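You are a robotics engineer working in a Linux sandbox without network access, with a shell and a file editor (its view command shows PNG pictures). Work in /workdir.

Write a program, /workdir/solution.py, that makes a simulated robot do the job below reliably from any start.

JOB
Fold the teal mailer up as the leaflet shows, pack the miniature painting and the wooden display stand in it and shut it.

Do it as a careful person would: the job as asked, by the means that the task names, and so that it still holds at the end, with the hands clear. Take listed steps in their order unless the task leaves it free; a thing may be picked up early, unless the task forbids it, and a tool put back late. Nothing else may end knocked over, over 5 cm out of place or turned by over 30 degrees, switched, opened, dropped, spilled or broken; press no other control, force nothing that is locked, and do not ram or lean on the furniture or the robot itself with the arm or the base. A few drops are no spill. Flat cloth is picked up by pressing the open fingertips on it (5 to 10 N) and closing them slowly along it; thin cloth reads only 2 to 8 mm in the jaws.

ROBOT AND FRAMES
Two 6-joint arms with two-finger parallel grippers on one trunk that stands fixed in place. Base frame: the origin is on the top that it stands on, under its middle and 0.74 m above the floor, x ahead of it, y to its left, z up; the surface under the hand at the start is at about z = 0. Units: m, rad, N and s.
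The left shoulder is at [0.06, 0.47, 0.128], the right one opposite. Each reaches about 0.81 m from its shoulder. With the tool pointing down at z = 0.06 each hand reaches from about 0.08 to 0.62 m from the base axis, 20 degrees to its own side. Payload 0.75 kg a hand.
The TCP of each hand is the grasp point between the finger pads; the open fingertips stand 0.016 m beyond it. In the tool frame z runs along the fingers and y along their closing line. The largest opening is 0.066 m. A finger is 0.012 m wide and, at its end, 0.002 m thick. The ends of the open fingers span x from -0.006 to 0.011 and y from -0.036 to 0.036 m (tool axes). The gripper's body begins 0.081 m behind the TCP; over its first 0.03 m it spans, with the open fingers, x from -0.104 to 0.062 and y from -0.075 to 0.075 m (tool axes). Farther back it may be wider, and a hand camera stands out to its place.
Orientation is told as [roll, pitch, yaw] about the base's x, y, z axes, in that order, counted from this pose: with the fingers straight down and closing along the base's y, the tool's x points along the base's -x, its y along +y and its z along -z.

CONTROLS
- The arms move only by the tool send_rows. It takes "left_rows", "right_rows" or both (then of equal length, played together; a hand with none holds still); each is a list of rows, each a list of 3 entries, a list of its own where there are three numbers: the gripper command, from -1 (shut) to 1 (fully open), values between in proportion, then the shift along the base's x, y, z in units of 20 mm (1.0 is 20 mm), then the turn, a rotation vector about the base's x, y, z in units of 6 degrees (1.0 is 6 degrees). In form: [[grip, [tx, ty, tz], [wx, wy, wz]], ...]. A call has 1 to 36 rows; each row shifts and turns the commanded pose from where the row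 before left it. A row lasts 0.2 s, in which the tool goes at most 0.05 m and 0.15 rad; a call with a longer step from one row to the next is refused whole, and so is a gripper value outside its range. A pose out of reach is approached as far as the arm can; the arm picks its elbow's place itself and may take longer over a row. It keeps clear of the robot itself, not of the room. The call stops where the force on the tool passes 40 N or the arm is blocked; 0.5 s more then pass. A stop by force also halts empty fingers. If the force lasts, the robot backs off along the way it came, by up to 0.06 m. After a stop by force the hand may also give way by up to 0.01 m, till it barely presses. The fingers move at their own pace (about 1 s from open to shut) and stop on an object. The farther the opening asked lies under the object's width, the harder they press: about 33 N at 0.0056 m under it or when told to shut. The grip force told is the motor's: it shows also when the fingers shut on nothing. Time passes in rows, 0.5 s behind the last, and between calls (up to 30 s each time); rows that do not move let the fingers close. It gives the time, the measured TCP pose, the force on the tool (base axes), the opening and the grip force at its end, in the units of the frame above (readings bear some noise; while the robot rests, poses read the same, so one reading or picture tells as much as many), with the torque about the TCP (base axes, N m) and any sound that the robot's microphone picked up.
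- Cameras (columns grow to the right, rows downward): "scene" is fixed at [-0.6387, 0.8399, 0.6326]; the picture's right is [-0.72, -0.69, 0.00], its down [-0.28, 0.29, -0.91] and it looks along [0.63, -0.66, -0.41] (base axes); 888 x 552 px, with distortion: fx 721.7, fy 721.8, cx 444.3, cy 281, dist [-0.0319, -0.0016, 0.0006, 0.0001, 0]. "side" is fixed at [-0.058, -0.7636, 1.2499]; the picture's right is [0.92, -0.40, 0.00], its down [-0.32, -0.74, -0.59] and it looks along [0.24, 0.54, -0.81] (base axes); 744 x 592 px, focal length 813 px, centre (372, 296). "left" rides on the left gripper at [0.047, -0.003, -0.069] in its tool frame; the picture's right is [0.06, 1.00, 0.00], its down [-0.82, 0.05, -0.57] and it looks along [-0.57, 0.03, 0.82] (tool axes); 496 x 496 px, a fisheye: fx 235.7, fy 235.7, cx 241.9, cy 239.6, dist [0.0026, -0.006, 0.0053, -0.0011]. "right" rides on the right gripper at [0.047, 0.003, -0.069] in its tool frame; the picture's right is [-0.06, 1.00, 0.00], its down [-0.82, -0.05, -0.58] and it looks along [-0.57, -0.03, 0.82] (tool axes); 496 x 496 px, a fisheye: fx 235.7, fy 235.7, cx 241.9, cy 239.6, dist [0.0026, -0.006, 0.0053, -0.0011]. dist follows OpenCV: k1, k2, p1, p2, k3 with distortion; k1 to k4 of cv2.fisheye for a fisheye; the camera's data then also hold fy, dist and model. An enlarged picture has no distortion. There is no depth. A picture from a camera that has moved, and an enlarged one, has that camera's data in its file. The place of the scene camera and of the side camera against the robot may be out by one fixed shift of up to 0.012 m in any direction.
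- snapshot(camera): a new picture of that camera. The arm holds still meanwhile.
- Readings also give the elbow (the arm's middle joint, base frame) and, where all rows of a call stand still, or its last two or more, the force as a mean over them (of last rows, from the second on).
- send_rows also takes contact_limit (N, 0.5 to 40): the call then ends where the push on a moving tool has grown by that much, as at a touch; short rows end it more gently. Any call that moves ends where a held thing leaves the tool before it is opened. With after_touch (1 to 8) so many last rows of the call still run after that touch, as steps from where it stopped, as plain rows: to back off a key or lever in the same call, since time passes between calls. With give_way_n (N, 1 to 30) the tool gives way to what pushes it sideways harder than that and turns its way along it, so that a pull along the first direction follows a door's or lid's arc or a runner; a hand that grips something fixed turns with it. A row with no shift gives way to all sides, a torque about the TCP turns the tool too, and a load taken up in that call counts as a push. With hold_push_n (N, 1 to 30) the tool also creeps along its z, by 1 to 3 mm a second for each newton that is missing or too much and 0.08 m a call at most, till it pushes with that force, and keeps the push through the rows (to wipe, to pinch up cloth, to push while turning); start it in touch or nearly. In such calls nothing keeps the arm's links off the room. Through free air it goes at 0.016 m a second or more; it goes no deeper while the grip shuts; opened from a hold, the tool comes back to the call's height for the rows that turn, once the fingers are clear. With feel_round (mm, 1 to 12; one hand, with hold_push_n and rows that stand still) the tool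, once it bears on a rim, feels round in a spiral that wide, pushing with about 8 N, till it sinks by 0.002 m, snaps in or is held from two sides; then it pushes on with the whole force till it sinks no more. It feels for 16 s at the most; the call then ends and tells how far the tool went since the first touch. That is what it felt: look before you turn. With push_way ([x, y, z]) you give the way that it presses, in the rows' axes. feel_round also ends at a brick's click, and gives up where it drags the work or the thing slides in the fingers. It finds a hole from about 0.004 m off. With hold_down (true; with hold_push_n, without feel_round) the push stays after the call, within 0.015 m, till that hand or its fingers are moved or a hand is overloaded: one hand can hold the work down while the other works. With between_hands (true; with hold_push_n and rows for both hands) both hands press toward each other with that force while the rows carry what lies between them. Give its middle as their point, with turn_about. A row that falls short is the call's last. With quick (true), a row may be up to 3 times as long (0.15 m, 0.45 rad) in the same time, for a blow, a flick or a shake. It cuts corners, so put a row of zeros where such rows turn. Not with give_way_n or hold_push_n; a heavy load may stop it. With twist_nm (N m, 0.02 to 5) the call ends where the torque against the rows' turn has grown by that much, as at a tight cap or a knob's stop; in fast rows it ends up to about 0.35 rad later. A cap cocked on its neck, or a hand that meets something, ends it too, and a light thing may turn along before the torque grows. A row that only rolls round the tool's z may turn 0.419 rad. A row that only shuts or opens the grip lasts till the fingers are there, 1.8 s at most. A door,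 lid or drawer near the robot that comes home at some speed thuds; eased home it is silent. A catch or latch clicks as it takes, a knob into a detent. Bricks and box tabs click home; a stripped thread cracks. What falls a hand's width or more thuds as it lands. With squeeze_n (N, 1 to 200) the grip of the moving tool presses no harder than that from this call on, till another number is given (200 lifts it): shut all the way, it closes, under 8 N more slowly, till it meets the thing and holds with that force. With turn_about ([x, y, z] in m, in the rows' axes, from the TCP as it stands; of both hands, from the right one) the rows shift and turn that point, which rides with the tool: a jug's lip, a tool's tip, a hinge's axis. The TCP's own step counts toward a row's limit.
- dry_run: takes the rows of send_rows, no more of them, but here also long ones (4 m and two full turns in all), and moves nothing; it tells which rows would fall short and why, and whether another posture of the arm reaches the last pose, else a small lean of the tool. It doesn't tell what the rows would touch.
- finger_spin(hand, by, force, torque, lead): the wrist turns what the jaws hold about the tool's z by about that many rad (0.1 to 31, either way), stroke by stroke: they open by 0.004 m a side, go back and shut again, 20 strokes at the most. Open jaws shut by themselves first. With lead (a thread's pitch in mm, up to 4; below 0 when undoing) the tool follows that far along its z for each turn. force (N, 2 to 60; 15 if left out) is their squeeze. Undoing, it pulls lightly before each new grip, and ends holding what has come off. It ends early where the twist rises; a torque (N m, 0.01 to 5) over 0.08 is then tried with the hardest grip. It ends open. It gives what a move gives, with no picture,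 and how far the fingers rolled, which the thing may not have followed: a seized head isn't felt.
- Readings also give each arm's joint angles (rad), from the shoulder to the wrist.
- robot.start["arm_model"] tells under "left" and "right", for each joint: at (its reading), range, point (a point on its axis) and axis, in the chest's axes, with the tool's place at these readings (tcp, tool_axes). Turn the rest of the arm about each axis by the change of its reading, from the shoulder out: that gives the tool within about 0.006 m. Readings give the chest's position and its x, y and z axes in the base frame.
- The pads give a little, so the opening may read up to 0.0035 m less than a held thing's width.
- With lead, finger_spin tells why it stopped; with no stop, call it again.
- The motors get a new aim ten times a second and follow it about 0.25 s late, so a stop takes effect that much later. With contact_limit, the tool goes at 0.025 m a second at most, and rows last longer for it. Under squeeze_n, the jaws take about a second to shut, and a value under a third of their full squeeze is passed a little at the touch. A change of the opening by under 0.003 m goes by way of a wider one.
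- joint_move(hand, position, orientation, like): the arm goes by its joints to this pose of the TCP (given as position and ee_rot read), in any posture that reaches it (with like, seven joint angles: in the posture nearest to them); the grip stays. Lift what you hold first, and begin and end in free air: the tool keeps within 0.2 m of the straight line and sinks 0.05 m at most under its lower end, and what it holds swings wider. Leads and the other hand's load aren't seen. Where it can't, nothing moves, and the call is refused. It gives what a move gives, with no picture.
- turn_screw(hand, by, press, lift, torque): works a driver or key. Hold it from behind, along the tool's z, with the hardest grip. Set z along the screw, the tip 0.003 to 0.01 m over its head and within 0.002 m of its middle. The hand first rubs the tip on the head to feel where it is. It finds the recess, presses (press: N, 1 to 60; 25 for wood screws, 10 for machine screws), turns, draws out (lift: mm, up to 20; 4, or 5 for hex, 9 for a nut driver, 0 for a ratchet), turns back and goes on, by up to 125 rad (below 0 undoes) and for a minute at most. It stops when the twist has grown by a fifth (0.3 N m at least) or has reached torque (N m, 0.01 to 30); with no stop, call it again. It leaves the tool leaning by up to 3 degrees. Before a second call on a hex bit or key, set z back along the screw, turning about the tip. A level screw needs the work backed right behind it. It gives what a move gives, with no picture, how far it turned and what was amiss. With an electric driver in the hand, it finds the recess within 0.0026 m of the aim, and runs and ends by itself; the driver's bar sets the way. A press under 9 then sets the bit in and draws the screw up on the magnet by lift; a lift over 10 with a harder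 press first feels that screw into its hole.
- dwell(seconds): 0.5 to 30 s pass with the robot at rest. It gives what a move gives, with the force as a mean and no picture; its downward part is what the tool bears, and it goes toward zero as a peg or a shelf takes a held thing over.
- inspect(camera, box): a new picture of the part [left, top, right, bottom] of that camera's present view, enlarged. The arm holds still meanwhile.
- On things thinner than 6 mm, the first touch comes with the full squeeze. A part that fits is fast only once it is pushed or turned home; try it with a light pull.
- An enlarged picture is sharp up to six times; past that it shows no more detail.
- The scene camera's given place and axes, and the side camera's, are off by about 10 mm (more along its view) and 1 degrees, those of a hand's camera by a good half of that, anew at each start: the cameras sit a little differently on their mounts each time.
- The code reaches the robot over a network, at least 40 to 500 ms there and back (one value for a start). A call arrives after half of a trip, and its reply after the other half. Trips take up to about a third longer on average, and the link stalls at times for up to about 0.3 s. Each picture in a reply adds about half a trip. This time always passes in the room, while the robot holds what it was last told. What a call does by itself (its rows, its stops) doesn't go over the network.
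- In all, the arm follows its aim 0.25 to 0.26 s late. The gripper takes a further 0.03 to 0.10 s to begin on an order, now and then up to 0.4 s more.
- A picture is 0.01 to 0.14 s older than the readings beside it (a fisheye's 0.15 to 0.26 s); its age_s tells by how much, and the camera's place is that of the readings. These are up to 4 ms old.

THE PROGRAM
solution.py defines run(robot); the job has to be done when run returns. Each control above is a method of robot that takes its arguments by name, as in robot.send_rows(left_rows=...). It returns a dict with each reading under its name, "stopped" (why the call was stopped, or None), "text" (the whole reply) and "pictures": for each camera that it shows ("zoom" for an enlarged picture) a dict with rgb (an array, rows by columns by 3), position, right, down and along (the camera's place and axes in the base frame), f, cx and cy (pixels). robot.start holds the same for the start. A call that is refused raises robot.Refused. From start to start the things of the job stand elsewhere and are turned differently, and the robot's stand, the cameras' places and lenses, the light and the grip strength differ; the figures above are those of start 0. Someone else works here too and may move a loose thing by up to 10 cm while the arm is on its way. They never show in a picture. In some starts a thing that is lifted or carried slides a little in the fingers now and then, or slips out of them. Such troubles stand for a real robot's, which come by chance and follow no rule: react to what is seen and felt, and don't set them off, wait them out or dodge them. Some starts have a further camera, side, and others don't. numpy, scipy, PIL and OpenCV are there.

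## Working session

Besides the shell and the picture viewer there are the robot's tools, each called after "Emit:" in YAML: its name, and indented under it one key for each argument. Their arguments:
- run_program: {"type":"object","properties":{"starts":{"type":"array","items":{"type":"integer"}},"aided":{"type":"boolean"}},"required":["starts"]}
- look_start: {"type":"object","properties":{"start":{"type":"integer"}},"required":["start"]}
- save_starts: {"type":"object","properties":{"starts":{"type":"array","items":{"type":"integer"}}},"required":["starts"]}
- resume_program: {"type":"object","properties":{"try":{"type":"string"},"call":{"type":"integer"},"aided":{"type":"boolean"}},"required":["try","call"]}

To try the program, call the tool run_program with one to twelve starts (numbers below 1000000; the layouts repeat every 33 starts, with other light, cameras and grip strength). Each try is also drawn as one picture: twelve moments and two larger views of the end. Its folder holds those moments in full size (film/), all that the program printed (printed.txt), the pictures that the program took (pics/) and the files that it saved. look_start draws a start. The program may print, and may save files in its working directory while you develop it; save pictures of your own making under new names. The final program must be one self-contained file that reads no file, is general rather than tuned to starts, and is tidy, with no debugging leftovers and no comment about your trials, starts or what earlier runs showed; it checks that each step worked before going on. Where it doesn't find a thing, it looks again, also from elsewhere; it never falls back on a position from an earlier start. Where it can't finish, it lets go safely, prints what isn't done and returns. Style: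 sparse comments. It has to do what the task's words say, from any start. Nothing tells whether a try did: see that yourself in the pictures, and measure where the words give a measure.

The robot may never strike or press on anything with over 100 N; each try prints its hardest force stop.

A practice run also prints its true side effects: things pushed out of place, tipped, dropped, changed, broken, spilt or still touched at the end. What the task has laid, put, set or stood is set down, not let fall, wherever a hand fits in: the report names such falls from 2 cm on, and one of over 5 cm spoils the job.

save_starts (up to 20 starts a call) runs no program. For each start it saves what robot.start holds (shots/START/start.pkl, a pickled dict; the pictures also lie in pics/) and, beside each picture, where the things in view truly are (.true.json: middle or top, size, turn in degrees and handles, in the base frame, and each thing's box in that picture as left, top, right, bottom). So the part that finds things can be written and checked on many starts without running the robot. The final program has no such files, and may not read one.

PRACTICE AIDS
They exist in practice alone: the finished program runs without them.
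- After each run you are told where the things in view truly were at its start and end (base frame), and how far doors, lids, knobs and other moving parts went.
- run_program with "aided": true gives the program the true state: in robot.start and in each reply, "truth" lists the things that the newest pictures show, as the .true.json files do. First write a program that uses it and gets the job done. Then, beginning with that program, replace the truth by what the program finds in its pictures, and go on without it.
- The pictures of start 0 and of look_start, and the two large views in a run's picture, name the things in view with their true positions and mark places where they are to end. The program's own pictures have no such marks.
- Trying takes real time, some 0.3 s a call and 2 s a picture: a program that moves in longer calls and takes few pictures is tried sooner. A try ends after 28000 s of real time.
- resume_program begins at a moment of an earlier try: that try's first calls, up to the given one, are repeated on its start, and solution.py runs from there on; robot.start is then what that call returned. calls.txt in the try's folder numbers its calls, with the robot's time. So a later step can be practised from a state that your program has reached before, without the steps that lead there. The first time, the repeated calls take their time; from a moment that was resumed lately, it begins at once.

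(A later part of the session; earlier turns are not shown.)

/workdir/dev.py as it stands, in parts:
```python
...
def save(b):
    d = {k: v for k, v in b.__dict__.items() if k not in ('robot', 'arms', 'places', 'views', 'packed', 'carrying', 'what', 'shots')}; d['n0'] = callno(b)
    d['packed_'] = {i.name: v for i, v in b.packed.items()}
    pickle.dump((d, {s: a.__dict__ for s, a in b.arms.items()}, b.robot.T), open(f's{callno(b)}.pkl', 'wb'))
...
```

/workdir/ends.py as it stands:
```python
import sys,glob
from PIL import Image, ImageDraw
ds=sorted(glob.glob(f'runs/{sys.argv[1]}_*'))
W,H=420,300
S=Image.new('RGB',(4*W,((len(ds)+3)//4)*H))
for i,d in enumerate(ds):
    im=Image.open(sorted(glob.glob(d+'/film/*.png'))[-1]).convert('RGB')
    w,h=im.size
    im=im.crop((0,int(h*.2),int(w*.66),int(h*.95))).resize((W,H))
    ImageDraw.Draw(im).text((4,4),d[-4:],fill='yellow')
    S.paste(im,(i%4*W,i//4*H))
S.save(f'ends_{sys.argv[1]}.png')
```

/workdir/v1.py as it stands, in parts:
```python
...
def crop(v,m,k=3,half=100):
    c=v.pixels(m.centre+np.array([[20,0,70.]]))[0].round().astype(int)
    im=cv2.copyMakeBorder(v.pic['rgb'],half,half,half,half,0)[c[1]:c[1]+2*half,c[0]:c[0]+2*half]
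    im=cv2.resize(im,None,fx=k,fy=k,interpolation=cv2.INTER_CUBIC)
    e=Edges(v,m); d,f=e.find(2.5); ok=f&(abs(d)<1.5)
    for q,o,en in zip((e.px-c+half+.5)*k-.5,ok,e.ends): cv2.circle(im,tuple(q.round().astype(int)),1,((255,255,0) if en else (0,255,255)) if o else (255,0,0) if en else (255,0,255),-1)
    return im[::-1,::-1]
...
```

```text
truly, at the end (base frame, m): teal mailer middle [0.246, 0.045, 0.002], turned -88.0 degrees; miniature painting middle [0.246, 0.081, 0.011], turned 3.0 degrees; teal mailer inside top [0.25, 0.045, 0.003], turned -88.0 degrees; wooden display stand middle [0.249, 0.011, 0.011], turned -178.0 degrees; teal mailer left wall top middle [0.242, 0.15, 0.064], turned to 94.0 degrees (shut 90.0, open 0.0); teal mailer left front ear middle [0.204, 0.149, 0.033], turned to 89.6 degrees (shut 90.0, open 0.0); teal mailer left outer wall middle [0.242, 0.154, 0.033], turned to 89.6 degrees (shut 90.0, open 0.0); teal mailer left lid wing middle [0.245, 0.143, 0.039], turned to 89.0 degrees (shut 90.0, open 0.0); teal mailer left inner wall middle [0.242, 0.147, 0.033], turned to 85.3 degrees (shut 90.0, open 0.0); teal mailer left back ear middle [0.28, 0.152, 0.033], turned to 89.6 degrees (shut 90.0, open 0.0); teal mailer right wall top middle [0.251, -0.06, 0.064], turned to 94.3 degrees (shut 90.0, open 0.0); teal mailer lid middle [0.25, 0.045, 0.062], turned to 94.0 degrees (shut 90.0, open 0.0); teal mailer right front ear middle [0.212, -0.061, 0.033], turned to 89.6 degrees (shut 90.0, open 0.0); teal mailer front wall middle [0.178, 0.042, 0.033], turned to 86.7 degrees (shut 90.0, open 0.0); orange colour block middle [0.338, -0.24, 0.008], turned -7.0 degrees; teal mailer tuck flap middle [0.184, 0.043, 0.032], turned to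 85.2 degrees (shut 90.0, open 0.0)
truly, parts that move: teal mailer right lid wing turns from 90 (shut) to 0 (open) degrees: 0 at the start, -0.2 to 151.3 on the way, 89 at the end; teal mailer right back ear turns from 90 (shut) to 0 (open) degrees: 0 at the start, 0 to 135 on the way, 89.6 at the end; teal mailer lid turns from 90 (shut) to 0 (open) degrees: -0 at the start, -1.5 to 94 on the way, 94 at the end; teal mailer back wall turns from 90 (shut) to 0 (open) degrees: -0 at the start, -0.1 to 91 on the way, 87 at the end; teal mailer tuck flap turns from 90 (shut) to 0 (open) degrees: -0 at the start, -0 to 109.7 on the way, 85.2 at the end; teal mailer right outer wall turns from 90 (shut) to 0 (open) degrees: 0 at the start, 0 to 90.4 on the way, 89.6 at the end; teal mailer right wall top turns from 90 (shut) to 0 (open) degrees: 0 at the start, 0 to 98.1 on the way, 94.3 at the end; teal mailer right inner wall turns from 90 (shut) to 0 (open) degrees: 0 at the start, 0 to 109.4 on the way, 84.9 at the end
The mailer is folded up, packed and shut.

start 1069: the program ran to its end; ended at 853 s after 446 calls; force stops 0; side effects: none; picture: runs/098_start1069/film.png
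truly, at the start (base frame, m): teal mailer middle [0.159, 0.015, 0.002], turned -93.0 degrees; miniature painting middle [0.506, 0.272, 0.008], turned -131.0 degrees; teal mailer inside top [0.163, 0.014, 0.003], turned -93.0 degrees; wooden display stand middle [0.236, -0.323, 0.008], turned 137.0 degrees; teal mailer right lid wing middle [0.349, -0.116, 0.002], turned to 0.0 degrees (shut 90.0, open 0.0); teal mailer right back ear middle [0.249, -0.125, 0.002], turned to 0.0 degrees (shut 90.0, open 0.0); orange colour block middle [0.338, -0.29, 0.008], turned -7.0 degrees; teal mailer lid middle [0.353, 0.004, 0.002], turned to -0.0 degrees (shut 90.0, open 0.0); teal mailer left lid wing middle [0.361, 0.125, 0.002], turned to 0.0 degrees (shut 90.0, open 0.0); teal mailer right wall top middle [0.15, -0.16, 0.002], turned to 0.0 degrees (shut 90.0, open 0.0); teal mailer right outer wall middle [0.152, -0.125, 0.002], turned to 0.0 degrees (shut 90.0, open 0.0); teal mailer right inner wall middle [0.148, -0.194, 0.002], turned to 0.0 degrees (shut 90.0, open 0.0); teal mailer back wall middle [0.257, 0.009, 0.002], turned to -0.0 degrees (shut 90.0, open 0.0); teal mailer left back ear middle [0.263, 0.144, 0.002], turned to 0.0 degrees (shut 90.0, open 0.0); teal mailer tuck flap middle [0.446, -0.001, 0.002], turned to -0.0 degrees (shut 90.0, open 0.0); teal mailer left outer wall middle [0.167, 0.154, 0.002], turned to 0.0 degrees (shut 90.0, open 0.0)
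truly, at the end (base frame, m): teal mailer middle [0.237, 0.014, 0.002], turned -91.0 degrees; miniature painting middle [0.242, 0.049, 0.011], turned 180.0 degrees; teal mailer inside top [0.241, 0.014, 0.003], turned -91.0 degrees; wooden display stand middle [0.239, -0.023, 0.011], turned -2.0 degrees; teal mailer left wall top middle [0.239, 0.119, 0.064], turned to 94.8 degrees (shut 90.0, open 0.0); teal mailer left front ear middle [0.201, 0.12, 0.033], turned to 89.6 degrees (shut 90.0, open 0.0); teal mailer right wall top middle [0.236, -0.091, 0.064], turned to 91.0 degrees (shut 90.0, open 0.0); teal mailer left outer wall middle [0.239, 0.122, 0.033], turned to 89.6 degrees (shut 90.0, open 0.0); teal mailer left lid wing middle [0.239, 0.111, 0.039], turned to 89.0 degrees (shut 90.0, open 0.0); teal mailer left inner wall middle [0.239, 0.115, 0.033], turned to 84.5 degrees (shut 90.0, open 0.0); teal mailer left back ear middle [0.275, 0.118, 0.031], turned to 89.6 degrees (shut 90.0, open 0.0); teal mailer right front ear middle [0.197, -0.09, 0.033], turned to 89.6 degrees (shut 90.0, open 0.0); teal mailer right outer wall middle [0.235, -0.095, 0.033], turned to 89.6 degrees (shut 90.0, open 0.0); teal mailer right lid wing middle [0.235, -0.083, 0.039], turned to 89.1 degrees (shut 90.0, open 0.0); teal mailer right inner wall middle [0.236, -0.087, 0.033], turned to 88.3 degrees (shut 90.0, open 0.0); teal mailer right back ear middle [0.271, -0.092, 0.031], turned to 89.6 degrees (shut 90.0, open 0.0)
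truly, parts that move: teal mailer right lid wing turns from 90 (shut) to 0 (open) degrees: 0 at the start, -0.2 to 153.5 on the way, 89.1 at the end; teal mailer right back ear turns from 90 (shut) to 0 (open) degrees: 0 at the start, 0 to 140.2 on the way, 89.6 at the end; teal mailer lid turns from 90 (shut) to 0 (open) degrees: -0 at the start, -1.1 to 90.8 on the way, 90.8 at the end; teal mailer left lid wing turns from 90 (shut) to 0 (open) degrees: 0 at the start, 0 to 157.4 on the way, 89 at the end; teal mailer right wall top turns from 90 (shut) to 0 (open) degrees: 0 at the start, -0.1 to 98.8 on the way, 91 at the end; teal mailer right outer wall turns from 90 (shut) to 0 (open) degrees: 0 at the start, 0 to 90.4 on the way, 89.6 at the end; teal mailer right inner wall turns from 90 (shut) to 0 (open) degrees: 0 at the start, 0 to 108.5 on the way, 88.3 at the end; teal mailer back wall turns from 90 (shut) to 0 (open) degrees: -0 at the start, -0.1 to 131.9 on the way, 91.2 at the end
The mailer is folded up, packed and shut.

start 1070: the program ran to its end; ended at 871 s after 444 calls; force stops 0; side effects: none; picture: runs/098_start1070/film.png
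truly, at the start (base frame, m): teal mailer middle [0.19, 0.061, 0.002], turned -86.0 degrees; miniature painting middle [0.286, 0.371, 0.008], turned -23.0 degrees; teal mailer inside top [0.194, 0.061, 0.003], turned -86.0 degrees; wooden display stand middle [0.279, -0.361, 0.008], turned -39.0 degrees; teal mailer left lid wing middle [0.376, 0.196, 0.002], turned to 0.0 degrees (shut 90.0, open 0.0); teal mailer right back ear middle [0.297, -0.066, 0.002], turned to 0.0 degrees (shut 90.0, open 0.0); teal mailer right lid wing middle [0.395, -0.044, 0.002], turned to 0.0 degrees (shut 90.0, open 0.0); teal mailer left back ear middle [0.276, 0.203, 0.002], turned to 0.0 degrees (shut 90.0, open 0.0); teal mailer right wall top middle [0.204, -0.113, 0.002], turned to 0.0 degrees (shut 90.0, open 0.0); teal mailer right outer wall middle [0.201, -0.079, 0.002], turned to 0.0 degrees (shut 90.0, open 0.0); orange colour block middle [0.338, -0.24, 0.008], turned -7.0 degrees; teal mailer right inner wall middle [0.206, -0.147, 0.002], turned to 0.0 degrees (shut 90.0, open 0.0); teal mailer lid middle [0.384, 0.076, 0.002], turned to -0.0 degrees (shut 90.0, open 0.0); teal mailer back wall middle [0.288, 0.069, 0.002], turned to -0.0 degrees (shut 90.0, open 0.0); blue colour block middle [0.538, 0.22, 0.008], turned -177.0 degrees; teal mailer tuck flap middle [0.477, 0.083, 0.002], turned to -0.0 degrees (shut 90.0, open 0.0)
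truly, at the end (base frame, m): teal mailer middle [0.243, 0.013, 0.002], turned -95.0 degrees; miniature painting middle [0.248, 0.047, 0.011], turned 176.0 degrees; teal mailer inside top [0.247, 0.012, 0.003], turned -95.0 degrees; wooden display stand middle [0.242, -0.024, 0.011], turned 176.0 degrees; teal mailer left wall top middle [0.252, 0.117, 0.064], turned to 95.0 degrees (shut 90.0, open 0.0); teal mailer right wall top middle [0.235, -0.092, 0.064], turned to 93.4 degrees (shut 90.0, open 0.0); teal mailer left front ear middle [0.214, 0.12, 0.033], turned to 89.6 degrees (shut 90.0, open 0.0); teal mailer left outer wall middle [0.252, 0.121, 0.033], turned to 89.6 degrees (shut 90.0, open 0.0); teal mailer left lid wing middle [0.254, 0.109, 0.039], turned to 89.0 degrees (shut 90.0, open 0.0); teal mailer left inner wall middle [0.252, 0.114, 0.033], turned to 84.4 degrees (shut 90.0, open 0.0); teal mailer right front ear middle [0.197, -0.089, 0.033], turned to 89.6 degrees (shut 90.0, open 0.0); teal mailer right outer wall middle [0.235, -0.096, 0.033], turned to 89.6 degrees (shut 90.0, open 0.0); teal mailer left back ear middle [0.289, 0.114, 0.033], turned to 89.6 degrees (shut 90.0, open 0.0); teal mailer right lid wing middle [0.238, -0.085, 0.039], turned to 89.0 degrees (shut 90.0, open 0.0); teal mailer right inner wall middle [0.235, -0.089, 0.033], turned to 85.9 degrees (shut 90.0, open 0.0); teal mailer right back ear middle [0.272, -0.095, 0.033], turned to 89.6 degrees (shut 90.0, open 0.0)
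truly, parts that move: teal mailer left lid wing turns from 90 (shut) to 0 (open) degrees: 0 at the start, 0 to 155.3 on the way, 89 at the end; teal mailer right back ear turns from 90 (shut) to 0 (open) degrees: 0 at the start, 0 to 139.4 on the way, 89.6 at the end; teal mailer right lid wing turns from 90 (shut) to 0 (open) degrees: 0 at the start, -0.2 to 156.3 on the way, 89 at the end; teal mailer left back ear turns from 90 (shut) to 0 (open) degrees: 0 at the start, 0 to 137.7 on the way, 89.6 at the end; teal mailer right wall top turns from 90 (shut) to 0 (open) degrees: 0 at the start, -0.1 to 99.6 on the way, 93.4 at the end; teal mailer right outer wall turns from 90 (shut) to 0 (open) degrees: 0 at the start, 0 to 90.4 on the way, 89.6 at the end; teal mailer right inner wall turns from 90 (shut) to 0 (open) degrees: 0 at the start, 0 to 109.5 on the way, 85.9 at the end; teal mailer lid turns from 90 (shut) to 0 (open) degrees: -0 at the start, -3.1 to 93.7 on the way, 93.7 at the end
Backing off: the fingers missed the painting.
The mailer is folded up, packed and shut.

start 1071: the program ran to its end; ended at 845 s after 446 calls; force stops 0; side effects: none; picture: runs/098_start1071/film.png
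truly, at the start (base frame, m): teal mailer middle [0.179, 0.061, 0.002], turned -83.0 degrees; miniature painting middle [0.31, 0.31, 0.008], turned -173.0 degrees; teal mailer inside top [0.183, 0.062, 0.003], turned -83.0 degrees; wooden display stand middle [0.128, -0.308, 0.008], turned 169.0 degrees; teal mailer right back ear middle [0.291, -0.062, 0.002], turned to 0.0 degrees (shut 90.0, open 0.0); teal mailer left lid wing middle [0.36, 0.203, 0.002], turned to 0.0 degrees (shut 90.0, open 0.0); teal mailer right lid wing middle [0.388, -0.036, 0.002], turned to 0.0 degrees (shut 90.0, open 0.0); teal mailer left back ear middle [0.26, 0.206, 0.002], turned to 0.0 degrees (shut 90.0, open 0.0); orange colour block middle [0.338, -0.24, 0.008], turned -7.0 degrees; teal mailer right wall top middle [0.199, -0.113, 0.002], turned to 0.0 degrees (shut 90.0, open 0.0); teal mailer right inner wall middle [0.203, -0.147, 0.002], turned to 0.0 degrees (shut 90.0, open 0.0); teal mailer right outer wall middle [0.195, -0.078, 0.002], turned to 0.0 degrees (shut 90.0, open 0.0); teal mailer lid middle [0.372, 0.084, 0.002], turned to -0.0 degrees (shut 90.0, open 0.0); teal mailer left wall top middle [0.159, 0.235, 0.002], turned to 0.0 degrees (shut 90.0, open 0.0); teal mailer left outer wall middle [0.163, 0.2, 0.002], turned to 0.0 degrees (shut 90.0, open 0.0); teal mailer left inner wall middle [0.155, 0.269, 0.002], turned to 0.0 degrees (shut 90.0, open 0.0)
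truly, at the end (base frame, m): teal mailer middle [0.244, 0.045, 0.002], turned -92.0 degrees; miniature painting middle [0.246, 0.081, 0.011], turned -1.0 degrees; teal mailer inside top [0.248, 0.045, 0.003], turned -92.0 degrees; wooden display stand middle [0.241, 0.008, 0.011], turned -3.0 degrees; teal mailer left wall top middle [0.247, 0.15, 0.064], turned to 94.8 degrees (shut 90.0, open 0.0); teal mailer left front ear middle [0.209, 0.151, 0.033], turned to 89.6 degrees (shut 90.0, open 0.0); teal mailer left lid wing middle [0.247, 0.143, 0.039], turned to 88.7 degrees (shut 90.0, open 0.0); teal mailer left outer wall middle [0.247, 0.154, 0.033], turned to 89.6 degrees (shut 90.0, open 0.0); teal mailer left inner wall middle [0.247, 0.147, 0.033], turned to 85.1 degrees (shut 90.0, open 0.0); teal mailer left back ear middle [0.283, 0.149, 0.032], turned to 89.6 degrees (shut 90.0, open 0.0); teal mailer right wall top middle [0.24, -0.06, 0.065], turned to 90.8 degrees (shut 90.0, open 0.0); teal mailer lid middle [0.245, 0.045, 0.062], turned to 92.1 degrees (shut 90.0, open 0.0); teal mailer front wall middle [0.176, 0.047, 0.033], turned to 87.1 degrees (shut 90.0, open 0.0); teal mailer tuck flap middle [0.18, 0.047, 0.032], turned to 87.3 degrees (shut 90.0, open 0.0); teal mailer right front ear middle [0.202, -0.059, 0.033], turned to 89.6 degrees (shut 90.0, open 0.0); orange colour block middle [0.338, -0.24, 0.008], turned -7.0 degrees
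truly, parts that move: teal mailer right back ear turns from 90 (shut) to 0 (open) degrees: 0 at the start, 0 to 142.6 on the way, 89.6 at the end; teal mailer left lid wing turns from 90 (shut) to 0 (open) degrees: 0 at the start, 0 to 153.8 on the way, 88.7 at the end; teal mailer right lid wing turns from 90 (shut) to 0 (open) degrees: 0 at the start, 0 to 154.7 on the way, 89.3 at the end; teal mailer left back ear turns from 90 (shut) to 0 (open) degrees: 0 at the start, 0 to 138.1 on the way, 89.6 at the end; teal mailer right wall top turns from 90 (shut) to 0 (open) degrees: 0 at the start, 0 to 98.5 on the way, 90.8 at the end; teal mailer right inner wall turns from 90 (shut) to 0 (open) degrees: 0 at the start, 0 to 109.6 on the way, 88.3 at the end; teal mailer right outer wall turns from 90 (shut) to 0 (open) degrees: 0 at the start, 0 to 90.4 on the way, 89.5 at the end; teal mailer lid turns from 90 (shut) to 0 (open) degrees: -0 at the start, -2.1 to 92.1 on the way, 92.1 at the end
The mailer is folded up, packed and shut.

start 1072: the program ran to its end; ended at 915 s after 462 calls; force stops 0; side effects: none; picture: runs/098_start1072/film.png
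truly, at the start (base frame, m): teal mailer middle [0.205, -0.046, 0.002], turned -61.0 degrees; miniature painting middle [0.366, 0.301, 0.008], turned -95.0 degrees; teal mailer inside top [0.208, -0.044, 0.003], turned -61.0 degrees; wooden display stand middle [0.193, -0.289, 0.008], turned 165.0 degrees; teal mailer left lid wing middle [0.318, 0.154, 0.002], turned to 0.0 degrees (shut 90.0, open 0.0); teal mailer lid middle [0.375, 0.048, 0.002], turned to -0.0 degrees (shut 90.0, open 0.0); teal mailer left back ear middle [0.224, 0.119, 0.002], turned to 0.0 degrees (shut 90.0, open 0.0); teal mailer back wall middle [0.291, 0.001, 0.002], turned to -0.0 degrees (shut 90.0, open 0.0); teal mailer tuck flap middle [0.456, 0.093, 0.002], turned to -0.0 degrees (shut 90.0, open 0.0); teal mailer right back ear middle [0.355, -0.117, 0.002], turned to 0.0 degrees (shut 90.0, open 0.0); teal mailer right outer wall middle [0.273, -0.169, 0.002], turned to 0.0 degrees (shut 90.0, open 0.0); teal mailer right wall top middle [0.29, -0.199, 0.002], turned to 0.0 degrees (shut 90.0, open 0.0); teal mailer right inner wall middle [0.306, -0.229, 0.002], turned to 0.0 degrees (shut 90.0, open 0.0); teal mailer left outer wall middle [0.137, 0.076, 0.002], turned to 0.0 degrees (shut 90.0, open 0.0); teal mailer left wall top middle [0.12, 0.107, 0.002], turned to 0.0 degrees (shut 90.0, open 0.0); teal mailer right lid wing middle [0.435, -0.057, 0.002], turned to 0.0 degrees (shut 90.0, open 0.0)
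truly, at the end (base frame, m): teal mailer middle [0.224, 0.016, 0.002], turned -95.0 degrees; miniature painting middle [0.227, 0.05, 0.011], turned -5.0 degrees; teal mailer inside top [0.228, 0.016, 0.003], turned -95.0 degrees; wooden display stand middle [0.218, -0.02, 0.011], turned -2.0 degrees; teal mailer left wall top middle [0.233, 0.121, 0.064], turned to 94.9 degrees (shut 90.0, open 0.0); teal mailer right wall top middle [0.214, -0.088, 0.064], turned to 91.6 degrees (shut 90.0, open 0.0); teal mailer left front ear middle [0.196, 0.125, 0.033], turned to 89.6 degrees (shut 90.0, open 0.0); teal mailer left outer wall middle [0.234, 0.125, 0.033], turned to 89.6 degrees (shut 90.0, open 0.0); teal mailer left lid wing middle [0.234, 0.113, 0.039], turned to 89.3 degrees (shut 90.0, open 0.0); teal mailer left inner wall middle [0.233, 0.117, 0.033], turned to 84.4 degrees (shut 90.0, open 0.0); teal mailer right front ear middle [0.176, -0.085, 0.033], turned to 89.6 degrees (shut 90.0, open 0.0); teal mailer right outer wall middle [0.213, -0.092, 0.033], turned to 89.6 degrees (shut 90.0, open 0.0); teal mailer right lid wing middle [0.216, -0.081, 0.039], turned to 89.0 degrees (shut 90.0, open 0.0); teal mailer right inner wall middle [0.214, -0.084, 0.033], turned to 87.7 degrees (shut 90.0, open 0.0); teal mailer left back ear middle [0.27, 0.118, 0.032], turned to 89.6 degrees (shut 90.0, open 0.0); teal mailer right back ear middle [0.251, -0.092, 0.032], turned to 89.6 degrees (shut 90.0, open 0.0)
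truly, parts that move: teal mailer left lid wing turns from 90 (shut) to 0 (open) degrees: 0 at the start, 0 to 156.4 on the way, 89.3 at the end; teal mailer lid turns from 90 (shut) to 0 (open) degrees: -0 at the start, -3.1 to 93.1 on the way, 93 at the end; teal mailer left back ear turns from 90 (shut) to 0 (open) degrees: 0 at the start, 0 to 141.8 on the way, 89.6 at the end; teal mailer back wall turns from 90 (shut) to 0 (open) degrees: -0 at the start, -0.1 to 132.5 on the way, 88.4 at the end; teal mailer tuck flap turns from 90 (shut) to 0 (open) degrees: -0 at the start, -0 to 111.5 on the way, 86.4 at the end; teal mailer right back ear turns from 90 (shut) to 0 (open) degrees: 0 at the start, 0 to 139.8 on the way, 89.6 at the end; teal mailer right outer wall turns from 90 (shut) to 0 (open) degrees: 0 at the start, 0 to 90.4 on the way, 89.6 at the end; teal mailer right wall top turns from 90 (shut) to 0 (open) degrees: 0 at the start, 0 to 99.6 on the way, 91.6 at the end
The mailer is folded up, packed and shut.
```

```bash
cd /workdir && python3 ends.py 097 && python3 ends.py 098 && cmp solution.py clean_096.py && cmp solution.py runs/098_start1072/solution.py && echo same && grep -n "truth\|open(\|pickle" solution.py; grep -n "#" solution.py; grep -h -v "^The mailer is folded" runs/09[678]_*/printed.txt | sort | uniq -c
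```

```text
same
447:        self.limits[0, [2, 4]] = 0.33, 0.14  # clear of the straight elbow and the straight wrist
605:            for s, arm in self.arms.items() if reply['stopped'] else ():  # a stop also ends the other hand's push
691:TILT = rv([0, -0.22, 0])  # leans a hand away from the standing lid
692:KEPT = 0.57  # the share of a bend that a crease keeps
694:ROCK_SHIFT, ROCK_YAW = np.array([-27., 11, 0]), 4  # the blank is rocked where its lid cannot come down on the leaflet
891:        skew = s * (self.yaw - WORK_YAW)  # keeps the wrist bent and the hand clear of the leaflet
929:        if min(self.angles[ear] for ear in EARS[s]) < 70:  # an ear that stands out jams the wall
1110:        self.go({1: Goal(*left.goal, push=left.push + 5 * rz(self.yaw) @ V)})  # draws the wall out of the wing's way
      3 Backing off: a hand was stopped on its way.
      1 Backing off: the fingers came down on the display stand.
      1 Backing off: the fingers missed the display stand.
      1 Backing off: the fingers missed the painting.
      1 Backing off: the lid is caught.
```

View /workdir/ends_097.png

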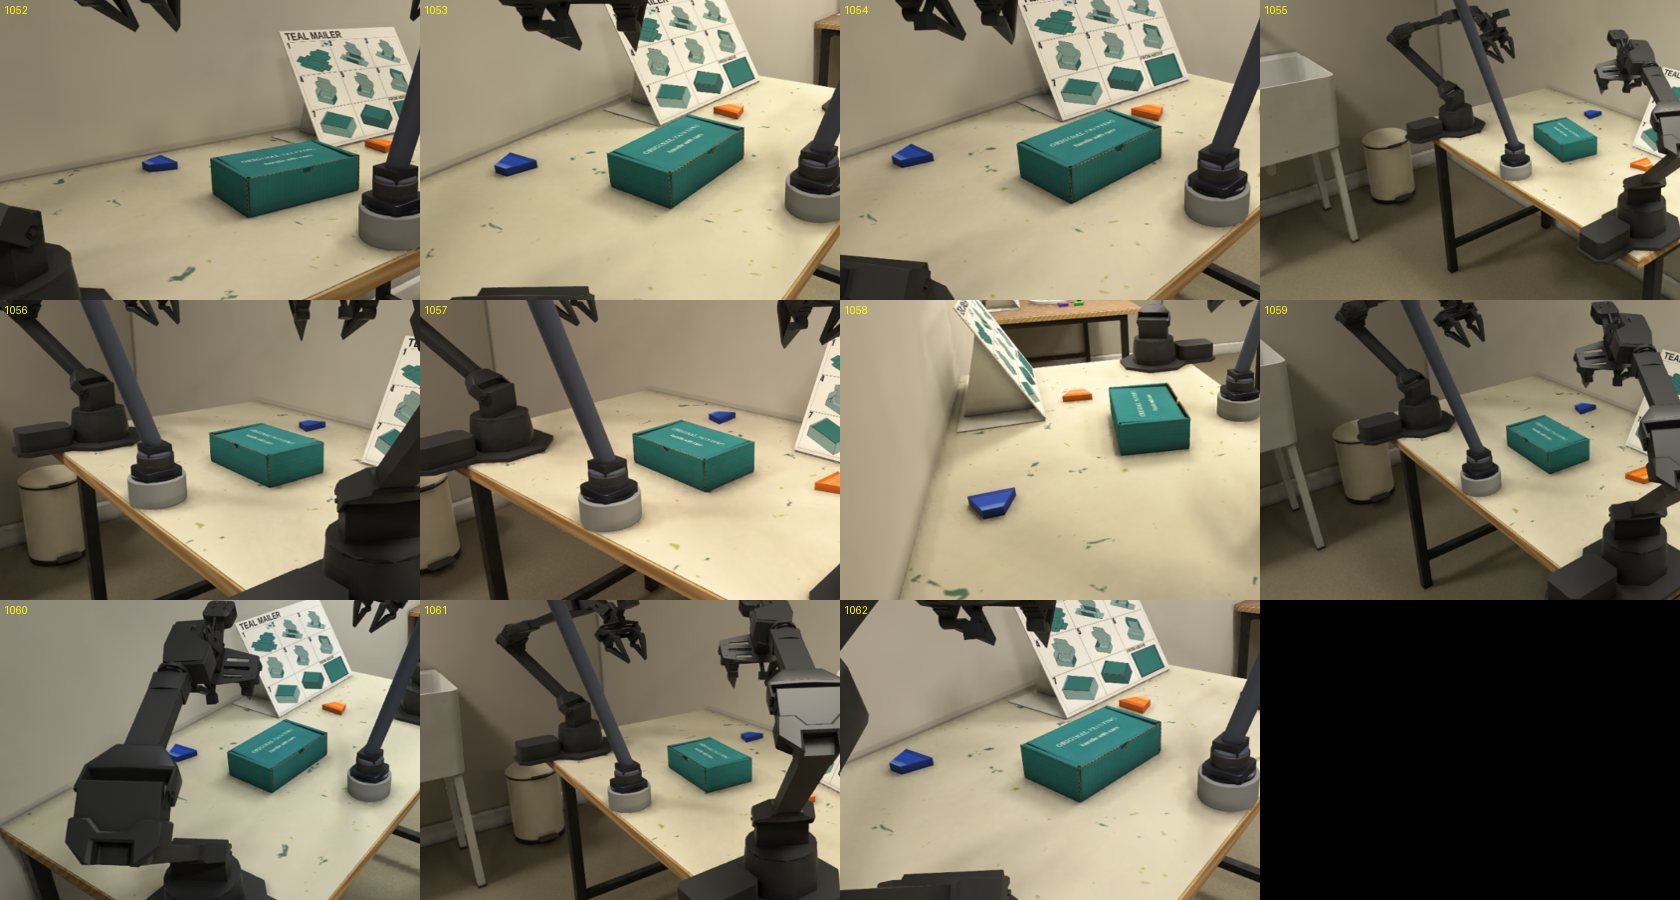

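View /workdir/ends_098.png

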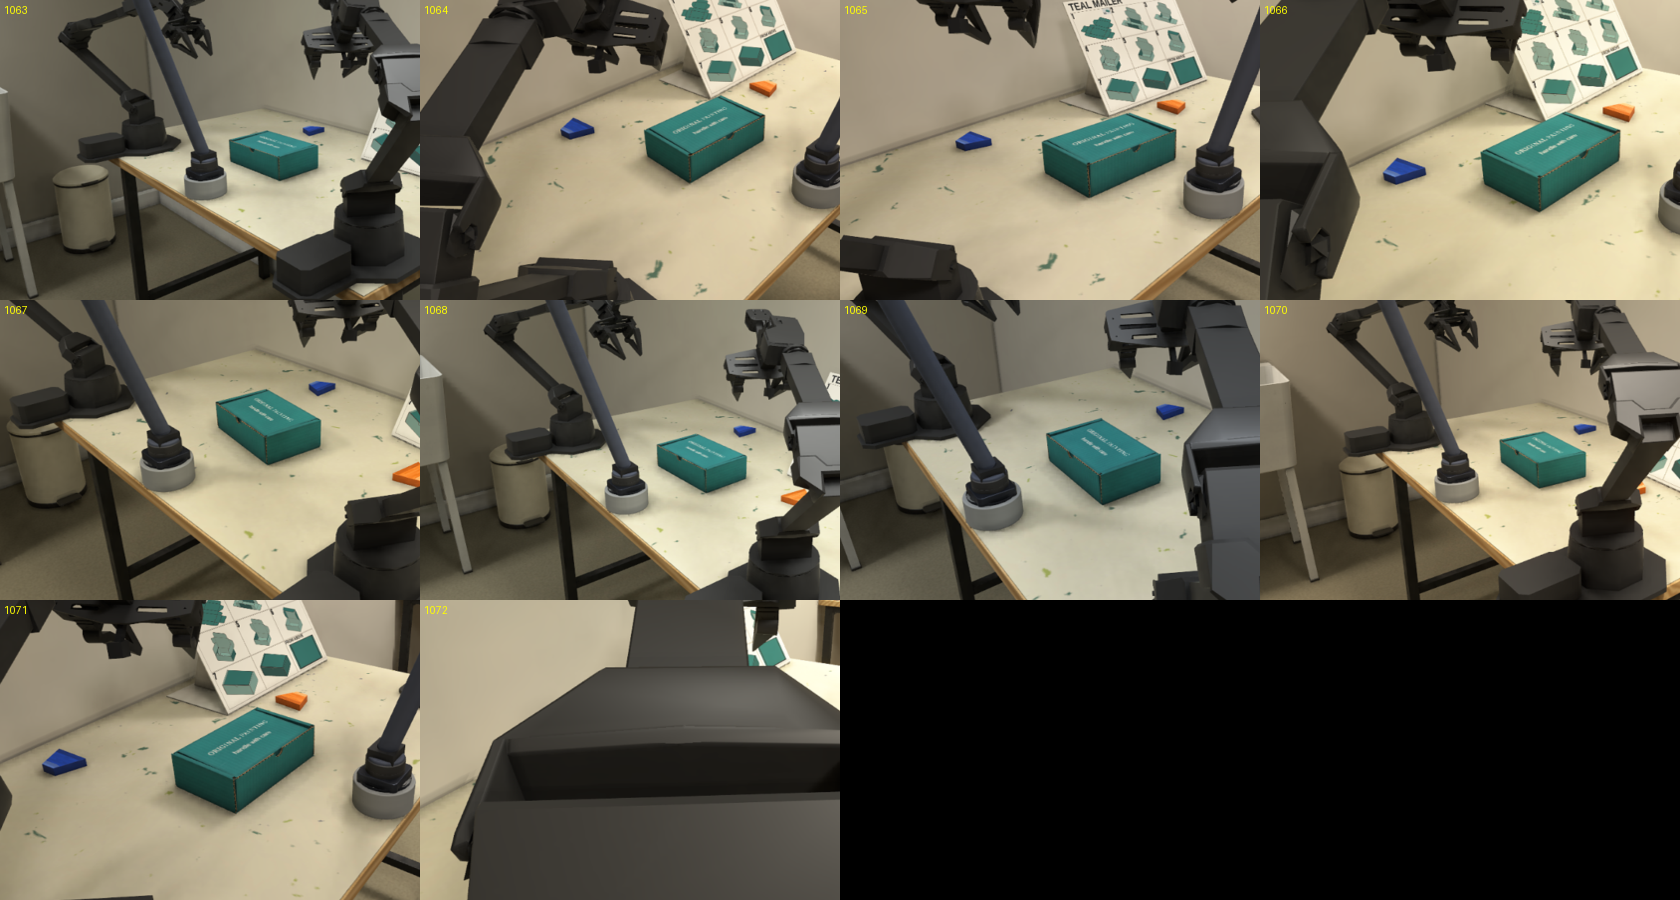

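```bash
cd /workdir && python3 - <<'E'
import glob
from PIL import Image
S=Image.new('RGB',(1600,300))
for i,d in enumerate(('096_start1051','098_start1072')):
    for j,c in enumerate(('left','right')):
        f=sorted(glob.glob(f'runs/{d}/pics/*_{c}.png'))[-1]
        S.paste(Image.open(f).convert('RGB').crop((110,0,390,210)).resize((400,300)),(800*i+400*j,0))
S.save('ends_hidden.png')
E
```

```text
(no output)
```

View /workdir/ends_hidden.png

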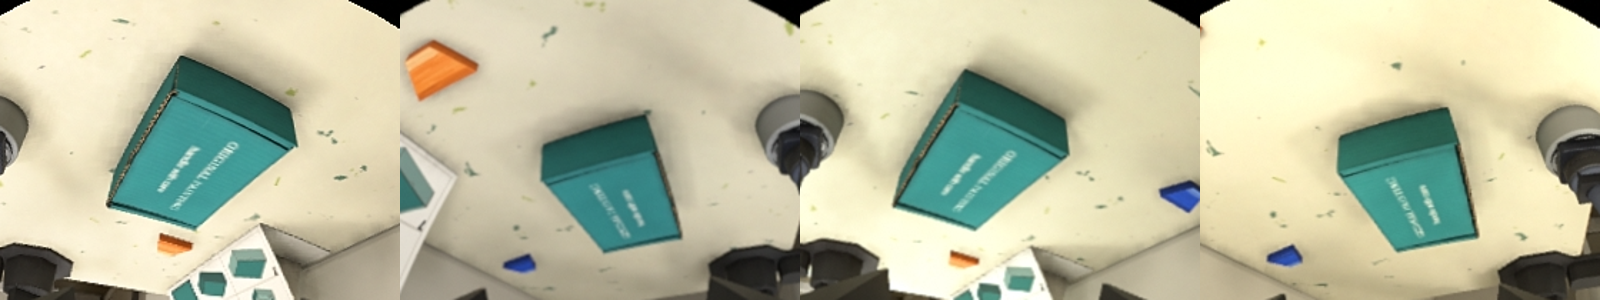

